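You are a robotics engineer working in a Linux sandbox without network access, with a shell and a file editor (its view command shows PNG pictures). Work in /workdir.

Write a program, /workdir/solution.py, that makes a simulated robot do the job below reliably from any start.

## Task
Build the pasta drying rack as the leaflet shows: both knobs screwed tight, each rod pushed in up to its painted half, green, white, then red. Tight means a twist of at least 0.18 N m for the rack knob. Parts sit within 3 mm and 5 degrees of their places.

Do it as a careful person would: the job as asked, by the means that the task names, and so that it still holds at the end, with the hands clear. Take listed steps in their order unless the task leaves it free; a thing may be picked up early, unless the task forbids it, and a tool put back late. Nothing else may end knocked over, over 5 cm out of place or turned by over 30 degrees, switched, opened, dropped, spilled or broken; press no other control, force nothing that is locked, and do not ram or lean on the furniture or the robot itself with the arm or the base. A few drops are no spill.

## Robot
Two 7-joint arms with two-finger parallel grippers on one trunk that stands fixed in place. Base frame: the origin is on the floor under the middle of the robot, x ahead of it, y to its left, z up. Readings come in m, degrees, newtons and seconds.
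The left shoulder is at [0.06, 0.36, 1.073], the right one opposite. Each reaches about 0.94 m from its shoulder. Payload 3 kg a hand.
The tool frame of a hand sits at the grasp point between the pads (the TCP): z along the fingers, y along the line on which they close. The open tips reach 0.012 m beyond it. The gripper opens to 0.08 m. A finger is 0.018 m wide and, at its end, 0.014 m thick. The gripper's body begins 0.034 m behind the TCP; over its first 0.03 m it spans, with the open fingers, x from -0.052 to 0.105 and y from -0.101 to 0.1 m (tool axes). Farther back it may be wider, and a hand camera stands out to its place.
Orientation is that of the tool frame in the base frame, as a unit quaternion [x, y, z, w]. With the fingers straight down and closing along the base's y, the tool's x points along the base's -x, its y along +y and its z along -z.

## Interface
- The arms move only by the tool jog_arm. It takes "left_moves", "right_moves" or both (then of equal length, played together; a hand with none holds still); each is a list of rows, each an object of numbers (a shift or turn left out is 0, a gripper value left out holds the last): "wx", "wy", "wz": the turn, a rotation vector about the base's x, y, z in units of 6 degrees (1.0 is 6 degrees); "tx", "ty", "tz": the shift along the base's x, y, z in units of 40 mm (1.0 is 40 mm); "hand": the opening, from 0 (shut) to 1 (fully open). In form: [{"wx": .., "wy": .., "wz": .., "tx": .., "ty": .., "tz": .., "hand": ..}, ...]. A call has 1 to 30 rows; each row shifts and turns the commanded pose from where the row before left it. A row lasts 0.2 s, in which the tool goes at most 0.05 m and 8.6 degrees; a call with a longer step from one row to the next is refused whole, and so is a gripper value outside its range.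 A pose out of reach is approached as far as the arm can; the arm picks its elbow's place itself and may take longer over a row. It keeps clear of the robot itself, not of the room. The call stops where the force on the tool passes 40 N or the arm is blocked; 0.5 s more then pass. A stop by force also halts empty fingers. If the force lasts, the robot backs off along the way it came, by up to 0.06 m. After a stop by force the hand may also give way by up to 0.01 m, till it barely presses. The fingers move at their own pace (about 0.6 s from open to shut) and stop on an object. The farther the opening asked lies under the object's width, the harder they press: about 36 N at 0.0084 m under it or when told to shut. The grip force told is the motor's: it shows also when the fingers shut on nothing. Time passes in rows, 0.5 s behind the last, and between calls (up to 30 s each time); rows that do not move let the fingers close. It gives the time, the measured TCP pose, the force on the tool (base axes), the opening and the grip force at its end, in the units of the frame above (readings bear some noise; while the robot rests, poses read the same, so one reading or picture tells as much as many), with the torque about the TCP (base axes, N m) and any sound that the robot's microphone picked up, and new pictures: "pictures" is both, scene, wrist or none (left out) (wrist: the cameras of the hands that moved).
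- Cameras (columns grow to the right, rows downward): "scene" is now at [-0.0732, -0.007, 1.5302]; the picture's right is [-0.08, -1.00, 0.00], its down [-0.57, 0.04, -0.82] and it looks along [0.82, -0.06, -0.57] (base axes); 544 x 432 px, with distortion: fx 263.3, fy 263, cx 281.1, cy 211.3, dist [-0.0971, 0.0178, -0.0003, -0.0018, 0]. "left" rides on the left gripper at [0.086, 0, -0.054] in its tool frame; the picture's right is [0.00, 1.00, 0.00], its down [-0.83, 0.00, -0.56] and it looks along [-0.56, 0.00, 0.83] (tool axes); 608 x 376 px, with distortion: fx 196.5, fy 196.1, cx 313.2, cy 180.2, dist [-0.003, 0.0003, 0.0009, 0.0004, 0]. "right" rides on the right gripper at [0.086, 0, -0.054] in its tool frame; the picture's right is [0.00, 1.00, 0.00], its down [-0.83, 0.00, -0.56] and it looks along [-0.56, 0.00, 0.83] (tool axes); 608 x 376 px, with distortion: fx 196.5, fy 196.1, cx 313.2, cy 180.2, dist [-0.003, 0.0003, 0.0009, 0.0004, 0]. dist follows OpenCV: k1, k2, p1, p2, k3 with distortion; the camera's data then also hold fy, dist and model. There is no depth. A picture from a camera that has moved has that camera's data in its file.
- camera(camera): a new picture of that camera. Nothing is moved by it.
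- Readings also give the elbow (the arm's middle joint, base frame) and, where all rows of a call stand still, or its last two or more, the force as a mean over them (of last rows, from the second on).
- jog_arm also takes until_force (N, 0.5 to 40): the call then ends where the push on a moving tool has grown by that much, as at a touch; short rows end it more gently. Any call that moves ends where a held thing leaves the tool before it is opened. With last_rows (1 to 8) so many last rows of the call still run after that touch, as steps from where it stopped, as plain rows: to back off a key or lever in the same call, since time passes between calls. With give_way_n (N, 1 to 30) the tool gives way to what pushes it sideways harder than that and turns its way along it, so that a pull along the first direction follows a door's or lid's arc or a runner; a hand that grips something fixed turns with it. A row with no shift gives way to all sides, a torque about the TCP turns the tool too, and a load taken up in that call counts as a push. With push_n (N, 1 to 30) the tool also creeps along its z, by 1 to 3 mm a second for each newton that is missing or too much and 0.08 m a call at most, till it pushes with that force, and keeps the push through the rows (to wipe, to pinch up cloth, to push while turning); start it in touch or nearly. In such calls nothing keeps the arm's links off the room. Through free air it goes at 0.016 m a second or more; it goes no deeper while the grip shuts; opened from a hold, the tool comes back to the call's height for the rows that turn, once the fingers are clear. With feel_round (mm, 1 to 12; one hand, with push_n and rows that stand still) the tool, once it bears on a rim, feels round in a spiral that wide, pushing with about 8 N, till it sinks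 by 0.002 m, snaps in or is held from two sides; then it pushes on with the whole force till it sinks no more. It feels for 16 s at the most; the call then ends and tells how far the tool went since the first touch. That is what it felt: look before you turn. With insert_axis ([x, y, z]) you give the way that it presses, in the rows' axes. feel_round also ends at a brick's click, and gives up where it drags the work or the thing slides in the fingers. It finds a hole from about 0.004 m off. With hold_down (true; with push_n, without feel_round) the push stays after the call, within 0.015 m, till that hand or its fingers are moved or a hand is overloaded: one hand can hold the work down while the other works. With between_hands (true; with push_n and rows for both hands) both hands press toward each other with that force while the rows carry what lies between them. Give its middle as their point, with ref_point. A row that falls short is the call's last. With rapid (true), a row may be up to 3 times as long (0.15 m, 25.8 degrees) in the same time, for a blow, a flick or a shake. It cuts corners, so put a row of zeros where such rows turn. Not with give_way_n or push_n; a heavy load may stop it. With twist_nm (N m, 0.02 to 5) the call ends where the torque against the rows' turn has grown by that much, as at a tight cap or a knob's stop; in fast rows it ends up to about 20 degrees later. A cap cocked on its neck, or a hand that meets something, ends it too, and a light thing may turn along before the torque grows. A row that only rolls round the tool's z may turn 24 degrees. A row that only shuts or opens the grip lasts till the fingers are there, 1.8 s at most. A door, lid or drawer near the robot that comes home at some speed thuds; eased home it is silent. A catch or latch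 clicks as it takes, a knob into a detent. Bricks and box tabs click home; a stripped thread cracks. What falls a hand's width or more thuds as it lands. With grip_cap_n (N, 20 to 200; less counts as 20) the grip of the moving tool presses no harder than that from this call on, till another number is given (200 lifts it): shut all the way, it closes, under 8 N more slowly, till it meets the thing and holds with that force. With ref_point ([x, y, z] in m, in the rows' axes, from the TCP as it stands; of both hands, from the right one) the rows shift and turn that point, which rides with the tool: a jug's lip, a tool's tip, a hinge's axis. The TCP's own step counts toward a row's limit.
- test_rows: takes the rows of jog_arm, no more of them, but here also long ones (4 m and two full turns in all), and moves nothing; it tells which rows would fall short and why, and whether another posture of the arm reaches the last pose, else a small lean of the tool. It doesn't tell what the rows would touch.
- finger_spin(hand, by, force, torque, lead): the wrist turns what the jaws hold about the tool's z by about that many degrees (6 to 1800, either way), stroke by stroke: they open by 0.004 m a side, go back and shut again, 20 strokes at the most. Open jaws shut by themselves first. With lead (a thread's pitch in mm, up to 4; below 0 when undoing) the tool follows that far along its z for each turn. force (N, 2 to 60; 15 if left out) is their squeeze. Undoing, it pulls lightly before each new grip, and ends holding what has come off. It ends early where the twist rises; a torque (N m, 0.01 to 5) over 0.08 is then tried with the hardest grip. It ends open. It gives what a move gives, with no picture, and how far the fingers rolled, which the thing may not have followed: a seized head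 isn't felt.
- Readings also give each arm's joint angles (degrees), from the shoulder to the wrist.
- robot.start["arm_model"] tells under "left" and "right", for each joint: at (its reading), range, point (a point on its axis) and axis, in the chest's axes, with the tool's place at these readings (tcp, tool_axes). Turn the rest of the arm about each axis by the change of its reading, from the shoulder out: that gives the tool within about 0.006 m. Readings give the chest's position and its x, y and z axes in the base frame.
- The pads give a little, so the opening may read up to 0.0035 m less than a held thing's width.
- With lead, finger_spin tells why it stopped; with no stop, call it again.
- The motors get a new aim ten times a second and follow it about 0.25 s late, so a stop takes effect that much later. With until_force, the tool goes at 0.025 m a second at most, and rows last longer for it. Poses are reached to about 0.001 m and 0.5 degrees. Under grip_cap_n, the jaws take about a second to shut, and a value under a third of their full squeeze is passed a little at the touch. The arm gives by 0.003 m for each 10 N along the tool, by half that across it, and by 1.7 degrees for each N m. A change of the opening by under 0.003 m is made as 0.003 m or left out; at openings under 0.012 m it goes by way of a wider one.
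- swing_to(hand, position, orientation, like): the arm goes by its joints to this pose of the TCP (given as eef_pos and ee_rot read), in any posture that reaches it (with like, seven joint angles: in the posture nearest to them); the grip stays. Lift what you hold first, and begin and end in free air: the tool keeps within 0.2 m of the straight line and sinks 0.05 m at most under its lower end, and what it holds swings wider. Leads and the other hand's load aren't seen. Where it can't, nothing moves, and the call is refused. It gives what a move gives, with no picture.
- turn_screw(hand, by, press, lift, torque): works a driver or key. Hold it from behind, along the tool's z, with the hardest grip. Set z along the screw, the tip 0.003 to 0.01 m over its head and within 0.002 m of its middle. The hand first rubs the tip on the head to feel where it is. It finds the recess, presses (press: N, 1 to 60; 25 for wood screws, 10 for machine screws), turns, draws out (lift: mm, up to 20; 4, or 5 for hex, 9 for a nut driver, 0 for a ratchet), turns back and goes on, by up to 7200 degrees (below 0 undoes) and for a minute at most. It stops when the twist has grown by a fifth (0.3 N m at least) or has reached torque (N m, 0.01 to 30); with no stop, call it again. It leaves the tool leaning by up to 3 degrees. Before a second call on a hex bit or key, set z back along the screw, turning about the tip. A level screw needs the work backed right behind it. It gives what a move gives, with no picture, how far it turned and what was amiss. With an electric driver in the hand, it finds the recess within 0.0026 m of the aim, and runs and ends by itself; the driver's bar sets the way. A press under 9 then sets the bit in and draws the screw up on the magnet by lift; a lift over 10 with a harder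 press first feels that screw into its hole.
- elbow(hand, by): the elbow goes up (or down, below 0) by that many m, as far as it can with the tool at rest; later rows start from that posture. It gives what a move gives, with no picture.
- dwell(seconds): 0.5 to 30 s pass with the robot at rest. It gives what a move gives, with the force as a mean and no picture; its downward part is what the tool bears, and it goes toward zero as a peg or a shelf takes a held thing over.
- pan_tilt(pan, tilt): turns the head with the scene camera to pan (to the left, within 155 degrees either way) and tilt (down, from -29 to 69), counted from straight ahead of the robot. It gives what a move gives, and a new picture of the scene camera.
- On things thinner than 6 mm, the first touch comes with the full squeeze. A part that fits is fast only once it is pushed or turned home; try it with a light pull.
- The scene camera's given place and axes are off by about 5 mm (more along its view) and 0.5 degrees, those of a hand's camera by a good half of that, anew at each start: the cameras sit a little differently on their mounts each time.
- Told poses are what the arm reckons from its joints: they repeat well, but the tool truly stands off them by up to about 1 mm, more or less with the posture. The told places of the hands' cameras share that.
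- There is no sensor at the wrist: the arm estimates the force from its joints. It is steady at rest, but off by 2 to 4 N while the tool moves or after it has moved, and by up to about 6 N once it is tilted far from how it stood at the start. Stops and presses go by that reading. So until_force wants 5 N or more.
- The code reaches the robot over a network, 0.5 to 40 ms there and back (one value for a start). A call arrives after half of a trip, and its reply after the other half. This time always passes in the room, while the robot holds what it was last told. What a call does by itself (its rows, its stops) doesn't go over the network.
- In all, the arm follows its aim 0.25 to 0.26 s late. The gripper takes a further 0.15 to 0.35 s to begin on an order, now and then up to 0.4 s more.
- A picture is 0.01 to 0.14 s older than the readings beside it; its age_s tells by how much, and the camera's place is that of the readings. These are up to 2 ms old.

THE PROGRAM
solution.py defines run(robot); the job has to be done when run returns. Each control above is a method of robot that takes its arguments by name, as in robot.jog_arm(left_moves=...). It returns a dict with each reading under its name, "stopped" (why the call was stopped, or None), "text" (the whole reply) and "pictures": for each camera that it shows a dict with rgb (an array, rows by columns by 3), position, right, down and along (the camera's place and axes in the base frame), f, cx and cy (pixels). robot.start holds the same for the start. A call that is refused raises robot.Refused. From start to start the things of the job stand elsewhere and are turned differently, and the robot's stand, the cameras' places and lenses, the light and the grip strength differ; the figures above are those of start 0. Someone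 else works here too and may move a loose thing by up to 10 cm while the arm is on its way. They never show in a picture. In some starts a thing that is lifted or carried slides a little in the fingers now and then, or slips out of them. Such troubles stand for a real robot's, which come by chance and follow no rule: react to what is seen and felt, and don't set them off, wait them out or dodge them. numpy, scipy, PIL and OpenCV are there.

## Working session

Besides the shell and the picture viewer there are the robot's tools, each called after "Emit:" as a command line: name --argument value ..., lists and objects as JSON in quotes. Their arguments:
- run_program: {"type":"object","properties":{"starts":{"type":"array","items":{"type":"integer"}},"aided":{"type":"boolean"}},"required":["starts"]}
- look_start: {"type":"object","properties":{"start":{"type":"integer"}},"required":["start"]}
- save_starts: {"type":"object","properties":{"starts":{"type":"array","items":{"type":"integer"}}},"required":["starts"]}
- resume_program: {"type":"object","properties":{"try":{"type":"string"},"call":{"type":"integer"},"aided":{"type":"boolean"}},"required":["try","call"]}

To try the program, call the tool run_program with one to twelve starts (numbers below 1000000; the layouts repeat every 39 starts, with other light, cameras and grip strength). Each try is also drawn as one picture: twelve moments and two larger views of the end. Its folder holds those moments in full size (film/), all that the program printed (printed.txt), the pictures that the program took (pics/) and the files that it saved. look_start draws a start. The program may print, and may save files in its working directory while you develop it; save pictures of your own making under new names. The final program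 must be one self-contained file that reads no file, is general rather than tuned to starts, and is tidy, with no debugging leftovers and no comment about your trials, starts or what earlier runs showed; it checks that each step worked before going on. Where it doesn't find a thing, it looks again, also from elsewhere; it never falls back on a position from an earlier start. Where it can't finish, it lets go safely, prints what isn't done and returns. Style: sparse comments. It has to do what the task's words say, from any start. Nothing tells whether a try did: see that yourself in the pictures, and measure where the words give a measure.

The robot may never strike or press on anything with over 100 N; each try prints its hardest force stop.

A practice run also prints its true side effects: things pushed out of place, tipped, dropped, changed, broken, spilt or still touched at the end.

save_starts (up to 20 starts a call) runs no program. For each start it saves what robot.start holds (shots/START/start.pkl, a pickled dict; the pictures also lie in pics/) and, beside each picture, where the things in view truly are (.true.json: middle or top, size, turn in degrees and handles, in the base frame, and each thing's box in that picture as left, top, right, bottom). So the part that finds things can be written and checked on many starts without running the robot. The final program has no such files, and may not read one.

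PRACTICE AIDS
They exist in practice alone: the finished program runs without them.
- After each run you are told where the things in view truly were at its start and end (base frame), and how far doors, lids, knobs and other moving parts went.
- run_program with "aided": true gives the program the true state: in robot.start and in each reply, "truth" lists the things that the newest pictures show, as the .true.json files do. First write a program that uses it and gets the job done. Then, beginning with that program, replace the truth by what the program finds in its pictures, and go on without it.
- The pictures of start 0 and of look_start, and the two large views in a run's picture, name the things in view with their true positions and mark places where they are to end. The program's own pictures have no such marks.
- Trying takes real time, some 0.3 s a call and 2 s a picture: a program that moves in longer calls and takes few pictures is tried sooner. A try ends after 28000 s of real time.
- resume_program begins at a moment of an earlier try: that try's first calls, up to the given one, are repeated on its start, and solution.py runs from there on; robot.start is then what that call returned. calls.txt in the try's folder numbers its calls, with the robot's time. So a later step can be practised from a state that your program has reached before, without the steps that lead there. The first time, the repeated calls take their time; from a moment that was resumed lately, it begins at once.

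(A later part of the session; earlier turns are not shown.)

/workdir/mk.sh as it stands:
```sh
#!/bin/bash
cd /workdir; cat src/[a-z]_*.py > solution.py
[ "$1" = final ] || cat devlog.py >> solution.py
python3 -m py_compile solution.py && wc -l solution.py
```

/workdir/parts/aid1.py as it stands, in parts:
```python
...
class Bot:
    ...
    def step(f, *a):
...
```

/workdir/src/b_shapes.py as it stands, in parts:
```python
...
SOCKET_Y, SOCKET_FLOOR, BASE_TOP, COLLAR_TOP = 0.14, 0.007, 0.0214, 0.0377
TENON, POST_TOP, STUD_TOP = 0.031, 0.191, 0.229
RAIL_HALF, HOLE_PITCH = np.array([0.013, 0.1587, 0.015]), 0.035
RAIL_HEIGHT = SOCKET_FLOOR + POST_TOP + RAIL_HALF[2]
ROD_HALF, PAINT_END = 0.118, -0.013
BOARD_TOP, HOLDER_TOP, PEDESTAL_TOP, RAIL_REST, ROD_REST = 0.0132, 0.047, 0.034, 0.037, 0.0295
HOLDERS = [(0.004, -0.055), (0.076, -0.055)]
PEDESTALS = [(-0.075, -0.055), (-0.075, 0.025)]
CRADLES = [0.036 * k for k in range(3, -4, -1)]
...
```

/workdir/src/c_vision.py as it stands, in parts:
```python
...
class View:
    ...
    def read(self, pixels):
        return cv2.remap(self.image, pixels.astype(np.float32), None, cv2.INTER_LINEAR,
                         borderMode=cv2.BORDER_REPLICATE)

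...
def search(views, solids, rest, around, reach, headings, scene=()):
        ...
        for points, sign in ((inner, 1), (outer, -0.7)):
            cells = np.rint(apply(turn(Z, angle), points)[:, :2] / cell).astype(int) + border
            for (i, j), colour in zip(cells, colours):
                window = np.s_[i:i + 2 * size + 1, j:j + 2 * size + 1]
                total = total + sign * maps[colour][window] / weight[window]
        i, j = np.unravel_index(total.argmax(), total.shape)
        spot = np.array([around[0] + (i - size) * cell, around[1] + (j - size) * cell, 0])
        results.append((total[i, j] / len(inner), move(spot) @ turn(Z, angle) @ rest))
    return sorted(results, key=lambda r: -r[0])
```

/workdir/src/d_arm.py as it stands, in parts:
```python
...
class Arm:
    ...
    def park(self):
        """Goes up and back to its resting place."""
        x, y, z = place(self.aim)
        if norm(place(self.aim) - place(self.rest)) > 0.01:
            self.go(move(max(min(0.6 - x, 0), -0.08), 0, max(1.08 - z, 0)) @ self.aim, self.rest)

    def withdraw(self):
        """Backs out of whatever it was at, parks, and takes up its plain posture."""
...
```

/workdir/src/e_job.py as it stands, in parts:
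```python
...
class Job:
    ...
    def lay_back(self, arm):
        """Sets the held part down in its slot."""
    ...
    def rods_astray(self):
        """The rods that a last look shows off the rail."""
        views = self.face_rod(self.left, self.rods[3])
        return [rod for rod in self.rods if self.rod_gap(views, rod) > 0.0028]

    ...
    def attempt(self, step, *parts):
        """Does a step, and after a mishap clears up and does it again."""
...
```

```bash
cd /workdir; sed -n 330,630p src/e_job.py; cat src/x_run.py; cat devlog.py
```

```text
        """Draws the base by its collar toward the robot until the rail can be set on it."""
        arm = self.left
        hold = tool_pose((0, SOCKET_Y, COLLAR_TOP + 0.001), -180, -15)

        def lacking():
            return 0.004 - arm.spare(raised(self.rail.goal, 0.046) @ RAIL_HOLD)

        if lacking() < 0.003:
            return
        way = [tool_pose(place(self.base.pose) + at, yaw, lean)
               for at, yaw, lean in (((-0.2, 0.06, 0.32), -60, 0), ((-0.14, 0.06, 0.3), -180, -15))]
        arm.go(*way, opening=0.056)
        for _ in range(3):
            arm.go(self.base.pose @ move(-0.02, -0.02, 0.1) @ hold)
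            self.locate([arm.look()], self.rack)
            if lacking() < 0.003:
                break
            arm.go(*(arm.exact(raised(self.base.pose @ hold, z)) for z in (0.03, 0)), step=0.02)
            arm.fingers(0)
            if abs(arm.opening - 0.039) > 0.004:
                raise Failed('the grip missed the collar')
            self.base.pose = move(place(self.base.pose) - 1.05 * lacking() * X)
            arm.go(arm.exact(self.base.pose @ hold), step=0.004, spin=1)
            arm.fingers(0.056)
            arm.slide(0.03 * Z)
        arm.go(*way[::-1])
        if lacking() > 0.004:
            raise Failed('the base stays out of reach')

    def set_post(self, post):
        arm, eye = self.arms
        if post in post.tray:
            self.locate(self.overview(), post.tray)
            holds = [tool_pose((0, 0, POST_TOP + 0.017), yaw, lean)
                     for yaw, lean in ((-15, 15), (-20, 22), (-30, 29), (-38, 36))]
            hold = arm.choose(holds, [post.pose, raised(post.pose, 0.075), post.goal, raised(post.goal, 0.06)])
            arm.go(move(-0.06, 0, 0.08) @ post.pose @ hold, opening=0.04)
            self.pick(arm, post, hold, 0.04, 0.0073, (4, 4, 0, 0, 0, 0.2), 0.05 * Z)
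            arm.slide(0.075 * Z, step=0.015)
            self.see_grip(arm, [arm.look()])
            arm.bring(move(-0.03, -0.07, post.goal[2, 3] + 0.075 - post.pose[2, 3]) @ level(post.pose))
        if arm.held:
            stand_off = np.array([-0.004 * max(np.degrees(np.arccos(-arm.grip[2, 2])) - 15, 0), 0, 0.06])
            arm.bring(post.goal @ move(stand_off + 0.015 * Z))
            eye.go(eye.within_reach(post.goal @ tool_pose((-0.13, -0.18, 0.24), 55, 30)))
            self.put_down(arm, TENON, stand_off)
            arm.release(0.04)
            arm.slide(0.03 * Z - 0.03 * X)
        self.confirm(post, (1, 1, 8, 0.3, 0.3, 1))

    def set_rail(self, rail):
        arm, eye = self.arms
        if rail in rail.tray:
            self.locate(self.overview(), rail.tray)
            arm.go(tool_pose(place(rail.pose) + 0.24 * Z - 0.03 * X, 45), rail.pose @ tool_pose(0.15 * Z, 90),
                   opening=0.048)
            self.pick(arm, rail, RAIL_HOLD, 0.048, 0.026, (3, 4, 0, 0, 0, 1), 0.08 * Z)
            arm.slide(0.05 * Z, step=0.0125)
            self.see_grip(arm, [arm.look()])
        if arm.held:
            arm.bring(move(-0.14, 0, 0.065) @ rail.goal, move(-0.03, 0, 0.06) @ rail.goal)
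            eye.go(eye.within_reach(self.base.pose @ tool_pose((-0.15, -0.26, 0.32), 45, 40)))
            self.put_down(arm, 0.034, 0.046 * Z)
            arm.release(0.048)
            arm.go(move(-0.015, 0, 0.03) @ arm.aim, rail.goal @ tool_pose((-0.15, 0.11, 0.1), 45))
        self.confirm(rail, (1, 1, 8, 1.5, 0.3, 0.3))

    # ---- knobs

    def start_knob(self, knob):
        """Sets a knob on its stud and gives it the first turn."""
        arm, eye = self.arms
        ahead = arm.bearing(place(knob.goal)) - heading(knob.goal)

        def over(height, yaw):
            return move(0, 0, THREAD_LENGTH + height) @ turn(Z, ahead + yaw)

        if not arm.held:
            self.locate(self.overview(), knob.tray)
            holds = [tool_pose(KNOB_GRIP * Z, 0, lean) for lean in (0, 12, 22, 30, 36, 40)]
            hold = arm.choose(holds, [knob.goal @ over(0.015, yaw) for yaw in (-20, 20)])
            knob.pose = move(place(knob.pose)) @ turn(Z, -1.5 * np.degrees(np.arccos(-hold[2, 2])))
            arm.go(move(-0.02, 0.02, 0.18) @ knob.pose @ hold, opening=0.056)
            self.pick(arm, knob, hold, 0.056, 0.031, (4, 4, 0, 0, 0, 0), 0.05 * Z)
            arm.slide(0.04 * Z, step=0.01)
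            arm.slide(0.2 * Z)
        arm.bring(move(-0.06, 0, 0) @ knob.goal @ over(0.035, 0))
        eye.go(eye.within_reach(knob.goal @ tool_pose((-0.1, -0.2, 0.09), 60, 40)))
        self.line_up(arm, over(0.015, 20))
        arm.bring(knob.goal @ over(0.008, 20), step=0.004)
        arm.press(-0.013 * Z, 5, 0.002)
        arm.go(*(swung(arm.aim, place(knob.pose), -yaw) for yaw in (20, 40)))
        arm.release(0.048)
        knob.pose, self.to_turn = knob.goal @ over(0, -20), 360 * THREAD_LENGTH / THREAD_PITCH - 40
        self.regroup(knob, self.rack)

    def sweep(self, arm, knob):
        """The widest swing of a hand about a stud: its size, the lean and the yaw it begins at."""
        centre, side = apply(knob.goal, (KNOB_GRIP + THREAD_LENGTH) * Z), np.sign(knob.seat[1, 3])
        sweeps = [(0, 0, 0)]
        for lean in (0, 15, 25, 35, 45):
            yaws = [yaw for yaw in arm.bearing(centre) + arm.side * np.arange(-80 if lean else -170, 81, 2)
                    if arm.spare(tool_pose(centre, yaw, lean)) > 0.007
                    and (lean <= 25 or side * (yaw - heading(knob.goal)) < 55)]
            if yaws:
                sweeps.append((np.ptp(yaws), lean, max(yaws)))
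        return max(sweeps, key=lambda sweep: sweep[0] - sweep[1])

    def knob_gap(self, arm, knob):
        """Looks how far a knob stands above the rail."""
        at = place(knob.goal)
        arm.go(move(at) @ turn(Z, arm.bearing(at)) @ tool_pose((-0.07, 0, 0.075), 0, 25), opening=0.048)
        views = [arm.look()]
        self.regroup(knob)
        self.locate(views, self.rack)
        knob.pose = raised(knob.goal, THREAD_LENGTH / 2)
        if not self.align(views, [knob], (0.3, 0.3, 4, 0, 0, 0)):
            raise Failed('a knob is not on its stud')
        self.regroup(knob, self.rack)
        return knob.pose[2, 3] - knob.goal[2, 3]

    def set_knob(self, knob):
        if knob not in self.rack:
            self.start_knob(knob)
        arm = max(self.arms, key=lambda arm: self.sweep(arm, knob)[0] + 20 * arm.side)
        self.other(arm).park()
        self.to_turn = max(self.to_turn, 360 * self.knob_gap(arm, knob) / THREAD_PITCH - 300)
        widest, lean, first = self.sweep(arm, knob)
        if widest < 20:
            raise Failed('a knob is out of reach')

        def at(yaw):
            height = THREAD_PITCH * max(round(self.to_turn / 360), 0)
            return tool_pose(apply(knob.goal, (KNOB_GRIP + height) * Z) - arm.sag[:3], first - yaw, lean)

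        def stroke(size, spin, twist):
            """Turns the knob, then opens and swings back. True if the twist rose on the way."""
            arm.fingers(0)
            if abs(arm.opening - 0.031) > 0.003:
                raise Failed('the grip missed the knob')
            half, whole = (swung(arm.aim, place(arm.aim), -yaw) for yaw in (size / 2, size))
            free = arm.jog(arm.rows([half, whole], spin=spin), twist_nm=twist)
            self.to_turn -= size / 2 - rotation_between(half, arm.aim)[2]
            back = arm.rows([move(place(at(0)) - place(arm.aim)) @ arm.aim, at(size / 2), at(0)], spin=20)
            arm.jog([{'hand': 0.6}] + back, rapid=True)
            return not free

        arm.go(at(widest / 2) @ move(-0.04 * Z), at(widest / 2), at(0), step=0.02)
        while self.to_turn > 16:
            stroke(min(widest, self.to_turn - 6), 8.4, 0.35)
        # The twist reading is rough, so it takes several rises to be sure of the seat.
        rises = 0
        while rises < (2 if self.to_turn < -25 else 4) and self.to_turn > -200:
            rises += stroke(16, 2, 0.3)
        stroke(16, 2, 0.45)
        arm.go(at(widest / 2), at(widest / 2) @ move(-0.04 * Z))
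        if self.knob_gap(arm, knob) > 0.0015:
            raise Failed('a knob is not down yet')
        knob.pose = knob.goal

    # ---- rods

    def plan_rod(self, rod):
        """The arm, its hold and its roll about the rod at the board that reach both board and hole best."""
        def merit(plan):
            arm, hold, before, after = plan
            spare = arm.spare(level(rod.pose) @ turn(X, before) @ hold, rod.goal @ turn(X, after) @ hold)
            return min(spare, 0.02) - 0.003 * (arm is self.left) + 0.05 * hold[0, 3] - 0.00005 * after + 0.001 * before

        rolls = [(self.right, 0, roll) for roll in ROLLS] + [(self.left, roll, 0) for roll in (0, -6)]
        return max(((arm, tool_pose((PAINT_END - back, 0, 0.0035), 0, 20), before, after)
                    for arm, before, after in rolls for back in (0.055, 0.066, 0.076)), key=merit)[:3]

    def fetch_rod(self, rod):
        arm, hold, roll = self.plan_rod(rod)
        self.other(arm).park()
        rod.pose = level(rod.pose) @ turn(X, roll)
        x, grip = self.base.pose[0, 3], rod.pose @ hold
        arm.go(move(x - 0.22 - arm.aim[0, 3], 0, 1.04 - arm.aim[2, 3]) @ arm.aim,
               move(x - 0.22 - grip[0, 3], 0, 0.16) @ grip, opening=0.023)
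        self.locate([arm.look()], rod.tray)
        self.pick(arm, rod, hold, 0.023, 0.014, (4, 3, 0, 0, 0, 1), 0.07 * Z, FAINT)
        arm.slide(0.04 * Z, step=0.012)
        self.see_grip(arm, [arm.look()])
        arm.bring(move(min(x - 0.19 - rod.pose[0, 3], 0), 0, 0.11) @ rod.pose)
        return arm

    def has_entered(self, arm):
        """Whether the held rod's tip is in its hole, and is not pushing the rack over."""
        rod, base = arm.held, self.base.pose
        hole = place(rod.goal)
        seen = self.align([arm.look()], self.rack, (5, 2, 0, 0.1, 2, 2), 24)
        pushed = norm(place(rod.goal) - hole)
        carry_along(self.rack, base)
        if not seen or pushed > 0.004:
            return False
        self.gauge(arm)
        tip = apply(inverse(rod.goal) @ rod.pose, ROD_HALF * X)
        return tip[0] > -0.007 and norm(tip[1:]) < 0.005

    def enter_rod(self, arm):
        """Brings the held rod to its hole and pushes it in."""
        rod, eye = arm.held, self.other(arm)
        clear = ROD_HALF + RAIL_HALF[0] + 0.01

        def spare(roll):
            return arm.spare(rod.goal @ turn(X, roll) @ inverse(arm.grip))

        def before(back, aside=(0, 0, 0)):
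            return move(aside - back * X) @ turn(X, roll)

        roll = max(ROLLS, key=lambda roll: min(spare(roll), 0.02) - 0.00005 * roll)
        arm.bring(rod.goal @ before(clear + 0.04, 0.045 * Z))
        eye.go(eye.within_reach(rod.goal @ tool_pose((-0.11, 0.19 * eye.side, 0.12), -65 * eye.side, 40)))
        for nudge in NUDGES:
            self.line_up(arm, before(clear + 0.005, 0.018 * Z))
            arm.bring(*(rod.goal @ before(clear - gone, np.roll(nudge, 1)) for gone in (-0.005, 0.004, 0.023)),
                      step=0.005)
            if self.has_entered(arm):
                break
            arm.slide(-0.025 * rod.pose[:3, 0], step=0.01)
        else:
            raise Failed('a rod does not go in')
        beyond_reach = 1.3 * max(0.007 - spare(roll), 0)
        arm.bring(rod.goal @ before(beyond_reach + 0.012), step=0.015)
        arm.bring(rod.goal @ before(beyond_reach - 0.0028), step=0.004)
        arm.release(0.02)
        self.regroup(rod, self.rack)

    def face_rod(self, arm, rod):
        self.other(arm).park()
        arm.go(arm.within_reach(rod.goal @ tool_pose((-0.135, 0, 0.085), 0, 20)))
        return [arm.look()]

    def rod_gap(self, views, rod):
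        """How far a rod's painted half is seen to stand off the rail."""
        self.regroup(rod)
        self.locate(views, self.rack)
        rod.pose = rod.goal @ turn(Y, -2)
        if not any(self.align(views, [rod], (spread, 0.3, 0.3, 0, 0.2, 0.5), span, FAINT)
                   for spread, span in ((3, 12), (25, 40))):
            raise Failed('a rod is not in its hole')
        self.regroup(rod, self.rack)
        return -(inverse(rod.goal) @ rod.pose)[0, 3]

    def set_rod(self, rod):
        def behind(back):
            return rod.goal @ tool_pose((-ROD_HALF - 0.0125 - back, 0, 0), 0, 20)

        arm = pusher = max(self.arms, key=lambda arm: arm.spare(behind(0)))
        if rod not in self.rack:
            arm = self.holder() or self.fetch_rod(rod)
            self.enter_rod(arm)
        gap = self.rod_gap(self.face_rod(arm, rod), rod)
        if gap > 0.0018:
            self.other(pusher).park()
            pusher.go(raised(behind(gap + 0.02), 0.08), behind(gap + 0.02), opening=0)
            pusher.go(pusher.exact(behind(-0.002)), step=0.005)
            pusher.slide(-0.03 * X)
            if self.rod_gap(self.face_rod(pusher, rod), rod) > 0.0028:
                raise Failed('a rod stands off the rail')

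    def rods_astray(self):
        """The rods that a last look shows off the rail."""
        views = self.face_rod(self.left, self.rods[3])
        return [rod for rod in self.rods if self.rod_gap(views, rod) > 0.0028]

    def check_rods(self):
        for rod in [rod for rod in self.rods if rod not in self.rack] or self.rods_astray():
            if not self.attempt(self.set_rod, rod):
                raise Failed('a rod does not stay in its hole')

    # ---- the whole

    def attempt(self, step, *parts):
        """Does a step, and after a mishap clears up and does it again."""
        for again in range(5):
            try:
                if again:
                    for arm in self.arms:
                        arm.withdraw()
                if again > 1 and self.holder():
                    self.lay_back(self.holder())
                for part in parts:
                    if not self.holder() and part not in part.tray + self.rack:
                        self.retrieve(part)
                step(*parts)
                return True
            except Failed as trouble:
                print('Trouble:', trouble)
        return False

    def build(self):
        steps = [('finding the kit', self.survey), ('drawing the base near', self.draw_base_near)]
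        steps += [(f'{side} post', self.set_post, post) for side, post in zip(('right', 'left'), self.posts)]
        steps += [('rail', self.set_rail, self.rail)]
        steps += [(f'{side} knob', self.set_knob, knob) for side, knob in zip(('right', 'left'), self.knobs)]
        steps += [(f'rod {hole + 1}', lambda hole=hole: self.attempt(self.set_rod, self.rods[hole])) for hole in range(7)]
        steps += [('the last check', self.check_rods)]


def run(robot):
    Job(robot).build()

# ======================================================== development logging
import pickle, time, traceback, sys
def say(*a):
    with open('log.txt', 'a') as f: print(*a, file=f)
def fm(v, k=1): return '[' + ' '.join(('%.' + str(k) + 'f') % x for x in v) + ']'
class Spy:
    def __init__(s, robot): s.r = robot; s.start = robot.start; s.n = 0; s.last = robot.start; s.truth = {}; s.Refused = robot.Refused; s.job = None
    def where(s):
        f = sys._getframe(2); out = []
        while f:
            if isinstance(f.f_locals.get('self'), Job) and f.f_code.co_name not in ('call', 'attempt', 'build'): out.append(f.f_code.co_name)
            f = f.f_back
        return '/'.join(out[::-1][-2:])
    def __getattr__(s, name):
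        def f(**kw):
            L = getattr(s.r, name)(**kw); s.n += 1; tag = s.where()
            if name == 'camera':
                h = kw['camera']; p = dict(L['pictures'][h]); p.update(cam=h, tag=tag, n=s.n, truth=L.get('truth'))
                p['state'] = {k: v for k, v in s.last.items() if k not in ('pictures', 'arm_model', 'truth')}
                p['png'] = cv2.imencode('.png', p.pop('rgb'))[1]
                j = s.job; p['mount'] = getattr(j, h).mount; p['scene'] = [(label(t), t.pose) for t in j.scene]
                pickle.dump(p, open('snap_%03d.pkl' % s.n, 'wb'))
                if L.get('truth'): s.truth = L['truth']
                say(s.n, 'look', h, tag)
                return L
            s.last = L
            if name == 'dwell': return L
            h = kw.get('hand') or ('left' if 'left_moves' in kw else 'right')
            known = ('t:', 'left_', 'right_', 'chest', 'head', 'left joints allow', 'right joints allow')
            extra = ' | '.join(l for l in L['text'].split('\n') if not l.startswith(known))
            aim = getattr(s.job, h).aim; R = np.eye(4); R[:3, :3] = Rotation.from_quat(L[h + '_ee_rot']).as_matrix(); p = np.array(L[h + '_eef_pos'])
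            say(s.n, 't%.0f' % L['t'], h[0], tag, fm(p * 1000), 'e', fm((p - place(aim)) * 1000), fm(rotation_between(aim, R)), 'F', fm(L[h + '_contact_force'], 0),
                'Tz', L[h + '_wrist_torque'][2], 'o%.1f' % (L[h + '_opening'] * 1000), 'q', fm(L[h + '_joint angles'], 0), extra)
            return L
        return f
def label(t):
    for k, v in dict(base=BASE, post=POST, rail=RAIL, knob=KNOB, green=ROD[GREEN], white=ROD[WHITE], red=ROD[RED], rod=ROD[OTHER], pboard=POST_BOARD, rboard=RAIL_BOARD, dboard=ROD_BOARD).items():
        if t.solids is v: return k
TRUE = dict(base='pasta rack base', post='rack post', rail='rack rail', knob='rack knob', green='green drying rod', white='white drying rod', red='red drying rod', rod='white drying rod', pboard='post board', rboard='rail board', dboard='rod board')
def error(t):
    k = label(t); T = [x for x in SPY.truth if x['name'] == TRUE[k]]
    c = apply(t.pose, Z * dict(post=0.1145, knob=0.0135).get(k, 0))
    if not T: return fm(c * 1000, 0) + ' %.1f' % heading(t.pose)
    x = min(T, key=lambda x: norm(np.array(x['centre']) - c)); d = (c - x['centre']) * 1000
    if k == 'base' or 'board' in k: d = d[:2]
    return 'err' + fm(d) + ('' if k == 'knob' else ' %.1f' % ((heading(t.pose) - x['yaw'] - 90 + 45) % 90 - 45)) + (' tilt%d' % x['tilt'] if x['tilt'] % 90 else '')
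_fit = fit
def fit(views, things, scene, freedoms, *a, **kw):
    t0 = time.process_time(); before = [t.pose for t in things]; r = _fit(views, things, scene, freedoms, *a, **kw)
    say('      fit %.1fs' % (time.process_time() - t0), '%.2f' % r, '; '.join('%s d%.1f %s' % (label(t), t.distance(b) * 1000, error(t)) for t, b in list(zip(things, before)) if t is things[0] or any(t is a.held for a in SPY.job.arms) or len(views) > 3 and 'board' in label(t)))
    return r
_init = Job.__init__
def _spy_init(self, robot): robot.job = self; _init(self, robot)
Job.__init__ = _spy_init
_failed = Failed.__init__
def _say_failed(self, *a): say('FAILED', *a); _failed(self, *a)
Failed.__init__ = _say_failed
_run = run
def run(robot):
    global SPY
    SPY = Spy(robot)
    try: _run(SPY)
    except Exception as e:
        say(traceback.format_exc()); print('CRASH', repr(e)[:100], 'at call', SPY.n)
    for a in (SPY.job.left, SPY.job.right): say('mount', a.name, fm(place(a.mount) * 1000))
```

```bash
cd /workdir; grep -n "def attempt" -A70 old/src_v3b/e_job.py; grep -n "PEDESTALS\|HOLDERS" old/src_v3b/e_job.py; cat mock.py
```

```text
500:    def attempt(self, step, *arguments):
501-        for again in range(4):
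502-            try:
503-                for arm in self.arms if again else ():
504-                    arm.withdraw()
505-                step(*arguments)
506-                return True
507-            except Failed as trouble:
508-                print('Trouble:', trouble)
509-        return False
510-
511-    def build(self):
512-        steps = [('finding the kit', self.survey), ('drawing the base near', self.draw_base_near),
513-                 ('right post', self.set_post, self.posts[0], -1), ('left post', self.set_post, self.posts[1], 1),
514-                 ('rail', self.set_rail),
515-                 ('right knob', self.set_knob, self.knobs[1], -1), ('left knob', self.set_knob, self.knobs[0], 1)]
516-        steps += [(f'rod {hole + 1}', self.set_rod, hole) for hole in range(7)]
517-        while steps and self.attempt(*steps[0][1:]):
518-            steps.pop(0)
519-        for arm in self.arms:
520-            with contextlib.suppress(Failed):
521-                if steps:
522-                    arm.withdraw()
523-                if arm.held:
524-                    self.lay_back(arm)
525-                arm.park()
526-        print('Not done: ' + ', '.join(step[0] for step in steps) if steps else 'The rack is built.')
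25:        self.posts = [Thing(POST, move(*at, TABLE + HOLDER_TOP - TENON)) for at in HOLDERS]
26:        self.knobs = [Thing(KNOB, move(*at, TABLE + PEDESTAL_TOP)) for at in PEDESTALS]
from dev import *
import collections
def box(lo,hi,d=0.012):
    g=np.stack(np.meshgrid(*[np.linspace(a,b,max(2,int((b-a)/d)+1)) for a,b in zip(lo,hi)],indexing='ij'),-1).reshape(-1,3)
    return g[((g==lo)|(g==hi)).any(1)]
BODY=np.vstack([box((-.052,-.101,-.11),(.036,.101,-.034)),box((.036,-.03,-.085),(.105,.03,-.034)),box((-.05,-.05,-.26),(.05,.05,-.11),.02)])
def fingers(o): return np.vstack([box((-.009,min(s*o/2,s*(o/2+.014)),-.007),(.009,max(s*o/2,s*(o/2+.014)),.012),.006) for s in(-1,1)]+[box((-.009,min(s*(o/2+.008),s*(o/2+.03)),-.034),(.009,max(s*(o/2+.008),s*(o/2+.03)),-.022),.008) for s in(-1,1)])
def dist(t,P):
    L=apply(inverse(t.pose),P); d=9
    for s in t.solids:
        if norm(L-s.centre).min()>s.radius+0.03: continue
        d=min(d,(L@s.planes[:,:3].T+s.planes[:,3]).max(1).min())
    return d
def label(t):
    for k,v in dict(base=BASE,post=POST,rail=RAIL,knob=KNOB,g=ROD[GREEN],w=ROD[WHITE],r=ROD[RED],pb=POST_BOARD,rb=RAIL_BOARD,db=ROD_BOARD).items():
        if t.solids is v: return k
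class Mock:
    class Refused(Exception): pass
    def __init__(s,i):
        s.start=pickle.load(open(f'shots/{i}/start.pkl','rb')); s.st={k:v for k,v in s.start.items() if k!='pictures'}; s.t=0; s.pics=0; s.n=0
        s.P={h:tool(s.st,h) for h in('left','right')}; s.W={}
        s.T={}
        for c in ('scene','left','right'):
            for k,v in true_things(json.load(open(f'shots/{i}/pics/000_{c}.true.json'))['things']).items():
                if len(v)>len(s.T.get(k,[])): s.T[k]=v
    def where(s):
        f=sys._getframe(2);o=[]
        while f:
            if isinstance(f.f_locals.get('self'),Job) and f.f_code.co_name not in('attempt','build'): o.append('%s:%d'%(f.f_code.co_name,f.f_lineno))
            f=f.f_back
        return '<'.join(o[:2]) if o else 'end'
    def warn(s,k,v): s.W[k]=min(s.W.get(k,9),v)
    def jog_arm(s,**kw):
        h='left' if 'left_moves' in kw else 'right'; arm=getattr(s.job,h); rows=kw[h+'_moves']; assert 1<=len(rows)<=30; stop=None; w=s.where(); s.n+=1; s.t+=.5
        if 'until_force' in kw:
            tot=sum(np.array([r['tx'],r['ty'],r['tz']]) for r in rows)*0.04; tot-=unit(tot)*0.005
            rows=[dict(zip(('tx','ty','tz'),tot/0.04/len(rows)))]*len(rows); stop='asked'
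        for r in rows:
            d=np.array([r.get(k,0) for k in('tx','ty','tz')])*.04; a=np.array([r.get(k,0) for k in('wx','wy','wz')])*6; m=3 if kw.get('rapid') else 1
            assert norm(d)<=.05*m and norm(a)<=8.6*m,(w,r)
            s.t+=1.2 if len(r)==1 else .2
            P=s.P[h]; s.P[h]=P=move(place(P)+d)@turn(a)@move(-place(P))@P
            if 'hand' in r:
                o=r['hand']*.08
                if o==0:
                    t=min([t for t in s.job.scene if t not in s.job.boards],key=lambda t:dist(t,place(P)[None])); o=dict(base=.039,post=.0073,rail=.026,knob=.031).get(label(t),.014)
                s.st[h+'_opening']=o
            sp=arm.spare(P)
            if sp<0.004: s.warn((w,'reach'),sp)
            if s.job.rods[0].solids is ROD[OTHER]: continue
            B=apply(P,BODY); F=apply(P,fingers(s.st[h+'_opening']))
            if B[:,2].min()<TABLE+.012: s.warn((w,'table'),B[:,2].min()-TABLE)
            o='left' if h=='right' else 'right'
            dd=norm(B[::7,None]-apply(s.P[o],BODY[::7])).min()
            if dd<0.05: s.warn((w,'other hand'),dd)
            H=None
            if arm.held: H=apply(P@arm.grip,np.vstack([np.linspace(q.edges[:,0],q.edges[:,1],8).reshape(-1,3) for q in arm.held.solids]))
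            for t in s.job.scene:
                if t is arm.held: continue
                x=dist(t,B)
                if x<0.008: s.warn((w,'body',label(t)),x)
                x=dist(t,F)
                if x<0.002 and dist(t,place(P)[None])>0.003: s.warn((w,'finger',label(t)),x)
                if H is not None:
                    x=dist(t,H)
                    if x<0.006: s.warn((w,'held '+label(arm.held),label(t)),x)
        s.st=dict(s.st); s.st[h+'_eef_pos']=place(s.P[h]); s.st[h+'_ee_rot']=Rotation.from_matrix(s.P[h][:3,:3]).as_quat(); s.st['stopped']=stop; s.st['text']=stop or ''
        return s.st
def look(self): self.job.robot.pics+=1; self.job.robot.t+=1; return None
def mfit(views,things,scene,freedoms,*a,**k):
    if len(things)==1 and things[0].solids is KNOB and freedoms[0].spreads[2]==0.004 and freedoms[0].spreads[3]==0:
        k=things[0]; k.n=getattr(k,'n',0)+1; k.pose=raised(k.pose,THREAD_LENGTH/2*(1 if k.n==1 else -1))
    return 1.0
def mfind(self,views,g,*a):
    T=self.robot.T; rail=T['rail'][0].pose
    if g[0].solids is BASE: p=move(rail[0,3]+.138,rail[1,3],TABLE)
    elif g[0].solids is RAIL_BOARD: p=move(rail[0,3],rail[1,3],TABLE)
    elif g[0].solids is POST_BOARD: p=raised(min(T['post'],key=lambda t:t.pose[0,3]).pose,0)@move(-HOLDERS[0][0],-HOLDERS[0][1],0); p[2,3]=TABLE
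    else: p=sorted(T['white'],key=lambda t:t.pose[1,3])[1].pose.copy(); p=level(p); p[2,3]=TABLE
    carry_along(g,p); return True
def mread(self,views):
    for r,c in zip(self.rods,(WHITE,GREEN,RED,WHITE,RED,GREEN,WHITE)): r.solids=ROD[c]
    self.rods.sort(key=lambda rod: (ROD_ORDER.index(rod.solids[0].colour), -rod.pose[1, 3]))
G=Job.survey.__globals__; G['fit']=mfit; Arm.look=look; Job.find=mfind; Job.read_rods=mread; Job.keep_mounts=staticmethod(lambda s:None); Freedom.shift=lambda s,x:None
if __name__=='__main__':
    ALL=collections.defaultdict(list)
    for i in map(int,sys.argv[1:]):
        m=Mock(i); j=Job(m); m.job=j; j.build(); print('%d: %ds %dc %dp;'%(i,m.t,m.n,m.pics),end=' ',flush=True)
        for k,v in m.W.items(): ALL[k].append((round(v*1000),i))
    print()
    for k,v in sorted(ALL.items()): print(*k,len(v),sorted(v)[:3])
```

```bash
cd /workdir; cat d6.py d3.py snaps.py lg.sh f1.py k2.py
```

```text
from dev import *
SOL=dict(base=BASE, post=POST, rail=RAIL, knob=KNOB, green=ROD[GREEN], white=ROD[WHITE], red=ROD[RED], rod=ROD[OTHER], pboard=POST_BOARD, rboard=RAIL_BOARD, dboard=ROD_BOARD)
def snap(run,n):
    p=pickle.load(open(f'runs/{run}/snap_{n:03d}.pkl','rb')); p['rgb']=cv2.imdecode(p.pop('png'),1); return p
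def scene_of(p):
    S=[]
    for k,P in p['scene']: t=Thing(SOL[k],P); t.k=k; S.append(t)
    return S
def view_of(run,p):
    v=mkview(p,p['mount']); v.grey=pickle.load(open(f'runs/{run}/grey.pkl','rb'))[p['n']]; return v
def numbers(run): return [int(f[-7:-4]) for f in sorted(glob.glob(f'runs/{run}/snap_*.pkl'))]
from dev import *
run=sys.argv[1]; ns=[int(a) for a in sys.argv[2].split(',')]; box=tuple(int(a) for a in sys.argv[3].split(',')) if len(sys.argv)>3 else None
z=int(sys.argv[4]) if len(sys.argv)>4 else (2 if box else 1)
SOL=dict(base=BASE, post=POST, rail=RAIL, knob=KNOB, green=ROD[GREEN], white=ROD[WHITE], red=ROD[RED], rod=ROD[OTHER], pboard=POST_BOARD, rboard=RAIL_BOARD, dboard=ROD_BOARD)
ims=[]
for n in ns:
    p=pickle.load(open(f'runs/{run}/snap_{n:03d}.pkl','rb')); p['rgb']=cv2.imdecode(p.pop('png'),1)
    v=mkview(p,p['mount']); S=[Thing(SOL[k],P) for k,P in p['scene']]
    ims.append(draw(v,S,S,z=z,box=box))
sheet(ims,cols=min(len(ims),3 if box else 2),labels=ns)
import pickle,glob,cv2,numpy as np,sys
def load(run,tags=None,cam=None):
    out=[]
    for f in sorted(glob.glob(f'/workdir/runs/{run}/snap_*.pkl'),key=lambda f:int(f.split('_')[-1][:-4])):
        p=pickle.load(open(f,'rb'))
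        if (tags is None or p['tag'] in tags) and (cam is None or p['cam']==cam):
            p['rgb']=cv2.imdecode(p.pop('png'),1); out.append(p)
    return out
def sheet(ims,out='/workdir/v/m.png',cols=3,labels=None,scale=1):
    H=max(i.shape[0] for i in ims);W=max(i.shape[1] for i in ims);R=(len(ims)+cols-1)//cols
    S=np.zeros((R*H,cols*W,3),np.uint8)
    for k,i in enumerate(ims):
        i=np.ascontiguousarray(i).copy()
        if labels: cv2.putText(i,str(labels[k]),(4,14),0,0.5,(255,255,0),1)
        S[k//cols*H:k//cols*H+i.shape[0],k%cols*W:k%cols*W+i.shape[1]]=i
    if scale!=1: S=cv2.resize(S,None,fx=scale,fy=scale,interpolation=cv2.INTER_AREA if scale<1 else cv2.INTER_CUBIC)
    cv2.imwrite(out,S[...,::-1])
if __name__=='__main__':
    P=load(sys.argv[1],sys.argv[2].split(','))[:int(sys.argv[3]) if len(sys.argv)>3 else 9]
    sheet([p['rgb'] for p in P],labels=[f"{p['n']} {p['cam']} {p['tag']}" for p in P])
#!/bin/bash
# lg.sh rundir from to
sed -n "$2,$3p" runs/$1/log.txt | sed -E -e 's/ q \[[^]]*\]//' -e 's/stopped in row ([0-9]+) \((left|right) hand\): /STOP\1 /' -e 's/the force on the tool changed by as much as was asked; the commanded pose.*/force/' -e 's/(left|right) hand out of reach.*/OOR/' | cut -c1-${4:-150}
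from d6 import *
for run in sorted(glob.glob(f'runs/{sys.argv[1]}_start*')):
    run=run[5:]; p=pickle.load(open(f'runs/{run}/snap_{numbers(run)[-1]:03d}.pkl','rb')); T=p['truth']
    K=sorted([t['centre'] for t in T if t['name'] in('rack knob','rack post')],key=lambda c:c[1]); a,b=np.mean(K[:2],0),np.mean(K[2:],0)
    R=sorted([t for t in T if 'drying' in t['name']],key=lambda t:-t['centre'][1])
    print(run[9:],' '.join('%.1f'%((t['centre'][0]-np.interp(t['centre'][1],[a[1],b[1]],[a[0],b[0]]))*1000) for t in R),'|',[t['tilt'] for t in R])
from d6 import *
for run in sorted(glob.glob(f'runs/{sys.argv[1]}_start*')):
    run=run[5:]; out=[]; last=None; G=[]
    for n in numbers(run):
        p=pickle.load(open(f'runs/{run}/snap_{n:03d}.pkl','rb'))
        T=tool(p['state'],p['cam']); K=[t for t in p['truth'] if t['name']=='rack knob']; R=[t for t in p['truth'] if t['name']=='rack rail']
        if not K: continue
        k=min(K,key=lambda t:norm(np.array(t['centre'])-place(T)))
        if 'gauge' in p['tag'] and p['cam']=='left' and norm(np.array(k['centre'])-place(T))<0.02: last=k['yaw']-R[0]['yaw']; tilt=k['tilt']; G=[]
        if 'knob_gap' in p['tag'] and last is not None:
            G.append(k['yaw']-R[0]['yaw']-last)
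            if len(G)==2: out.append((tilt,*G))
    print(run[9:],out)
```

```bash
cd /workdir; python3 - <<'EOF'
import re
def sub(path, a, b):
    s=open(path).read(); assert s.count(a)==1,(path,a,s.count(a)); open(path,'w').write(s.replace(a,b))
sub('src/b_shapes.py',"RAIL_HEIGHT = SOCKET_FLOOR + POST_TOP + RAIL_HALF[2]\n","RAIL_HEIGHT, RAIL_TOP = (SOCKET_FLOOR + POST_TOP + k * RAIL_HALF[2] for k in (1, 2))\n")
sub('src/b_shapes.py',"PEDESTALS = [(-0.075, -0.055), (-0.075, 0.025)]","PEDESTALS = [(-0.075, 0.025), (-0.075, -0.055)]")
sub('src/c_vision.py',"    return sorted(results, key=lambda r: -r[0])\n\n\n","    return [pose for _, pose in sorted(results, key=lambda r: -r[0])]\n") if open('src/c_vision.py').read().endswith("\n\n\n") else sub('src/c_vision.py',"    return sorted(results, key=lambda r: -r[0])\n\n","    return [pose for _, pose in sorted(results, key=lambda r: -r[0])]\n")
s=open('src/e_job.py').read()
a=s.index("    def rods_astray(self):"); b=s.index("    # ---- the whole")
s=s[:a]+s[b:]
a=s.index("    def build(self):")
s=s[:a]+'''    def steps(self):
        yield 'finding the kit', self.survey
        yield 'drawing the base near', self.draw_base_near
        for side, post in zip(('right', 'left'), self.posts):
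            yield f'{side} post', self.set_post, post
        yield 'rail', self.set_rail, self.rail
        for side, knob in zip(('right', 'left'), self.knobs):
            yield f'{side} knob', self.set_knob, knob
        for name in ('rod', 'last check of rod'):
            for hole, rod in enumerate(self.rods, 1):
                yield f'{name} {hole}', self.set_rod, rod

    def build(self):
        steps = self.steps()
        left_undone = [step[0] for step in itertools.dropwhile(lambda step: self.attempt(*step[1:]), steps)]
        for arm in self.arms:
            with contextlib.suppress(Failed):
                if left_undone:
                    arm.withdraw()
                if arm.held:
                    self.lay_back(arm)
                arm.park()
        print('Not done: ' + ', '.join(left_undone) if left_undone else 'The rack is built.')
'''
s=s.replace("        steps = self.steps()\n        left_undone = [step[0] for step in itertools.dropwhile(lambda step: self.attempt(*step[1:]), steps)]","        left_undone = [step[0] for step in itertools.dropwhile(lambda step: self.attempt(*step[1:]), self.steps())]")
open('src/e_job.py','w').write(s)
EOF
tail -c 300 src/c_vision.py | cat -A | tail -5; head -4 src/d_arm.py | cat -A; ./mk.sh; awk 'length>120{print FILENAME": "FNR}' src/*.py; cat dev.py
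```

```text
, j = np.unravel_index(total.argmax(), total.shape)$
        spot = np.array([around[0] + (i - size) * cell, around[1] + (j - size) * cell, 0])$
        results.append((total[i, j] / len(inner), move(spot) @ turn(Z, angle) @ rest))$
    return [pose for _, pose in sorted(results, key=lambda r: -r[0])]$
$
$
# ---------------------------------------------------------------- arms$
$
1323 solution.py
src/e_job.py: 27
import glob,pickle,json,sys,time
src=''.join(open(f).read() for f in sorted(glob.glob('/workdir/src/[a-z]_*.py')))
exec(compile(src,'solution','exec'))
np.set_printoptions(precision=2, suppress=True, linewidth=200)
from snaps import load,sheet
def true_things(truth):
    out={}
    for t in truth:
        n=t['name']; c=np.array(t['centre']); R=turn(Z,t['yaw']+90); s=None
        if n=='pasta rack base': s,dz=BASE,None
        elif n=='post board': s,dz=POST_BOARD,None
        elif n=='rail board': s,dz=RAIL_BOARD,None
        elif n=='rod board': s,dz=ROD_BOARD,None
        elif n=='rack post': s,dz=POST,-0.1145
        elif n=='rack rail': s,dz=RAIL,0
        elif n=='rack knob': s,dz=KNOB,-0.0135
        elif 'drying rod' in n: s,dz=ROD[dict(green=GREEN,white=WHITE,red=RED)[n.split()[0]]],0; R=R@turn(Y,90-t['tilt'])
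        if s is None: continue
        if dz is None: c[2]=TABLE
        else: c[2]+=dz
        th=Thing(s,move(c)@R); th.name=n; th.true=th.pose.copy(); out.setdefault(n.replace('pasta ','').replace('rack ','').replace(' drying rod',''),[]).append(th)
    return out
def flat(T): return [t for v in T.values() for t in v]
def shot(i,cam):
    d=pickle.load(open(f'/workdir/shots/{i}/start.pkl','rb')); p=dict(d['pictures'][cam]); p['cam']=cam; p['state']=d
    p['truth']=json.load(open(f'/workdir/shots/{i}/pics/000_{cam}.true.json'))['things']; return p
GREY=np.array([140,143,150],np.float32)
def draw(view,things,scene,z=2,box=None):
    im=cv2.resize(np.clip(view.image,0,255).astype(np.uint8),None,fx=z,fy=z,interpolation=cv2.INTER_CUBIC)
    for t in things:
        e=Edges(view,t,scene,3)
        if not len(e.points): continue
        best=e.score[:,3:10].max(1)
        for p,b,c in zip(e.pixels,best,e.clear):
            cv2.circle(im,tuple(np.rint(((p+.5)*z-.5)*16).astype(int)),14,((0,255,0) if b>0.2 else (255,0,0)) if c else ((0,200,255) if b>0.2 else (255,0,255)),-1,cv2.LINE_AA,4)
    return im if box is None else im[box[1]*z:box[3]*z,box[0]*z:box[2]*z]
def tool(st,h):
    P=move(st[h+'_eef_pos']); P[:3,:3]=Rotation.from_quat(st[h+'_ee_rot']).as_matrix(); return P
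def delta(a,b):
    d=inverse(a)@b; return np.r_[d[:3,3]*1000,Rotation.from_matrix(d[:3,:3]).as_rotvec(degrees=True)]
NOM=np.eye(4); NOM[:3]=[[0,-0.8267,-0.5626,0.086],[1,0,0,0],[0,-0.5626,0.8267,-0.054]]
def mkview(p,mount=None,scene=(),grey=None):
    h=p['cam']; st=p['state']; hands=[Thing(gripper(st[k+'_opening']),tool(st,k)) for k in (h,'left' if h=='right' else 'right')]
    v=View(p,tool(st,h)@(NOM if mount is None else mount),hands,scene,[] if grey is None else grey); v.tool=tool(st,h); v.h=h; v.truth=p['truth']; return v
def mount_of(v): return inverse(v.tool)@v.pose
```

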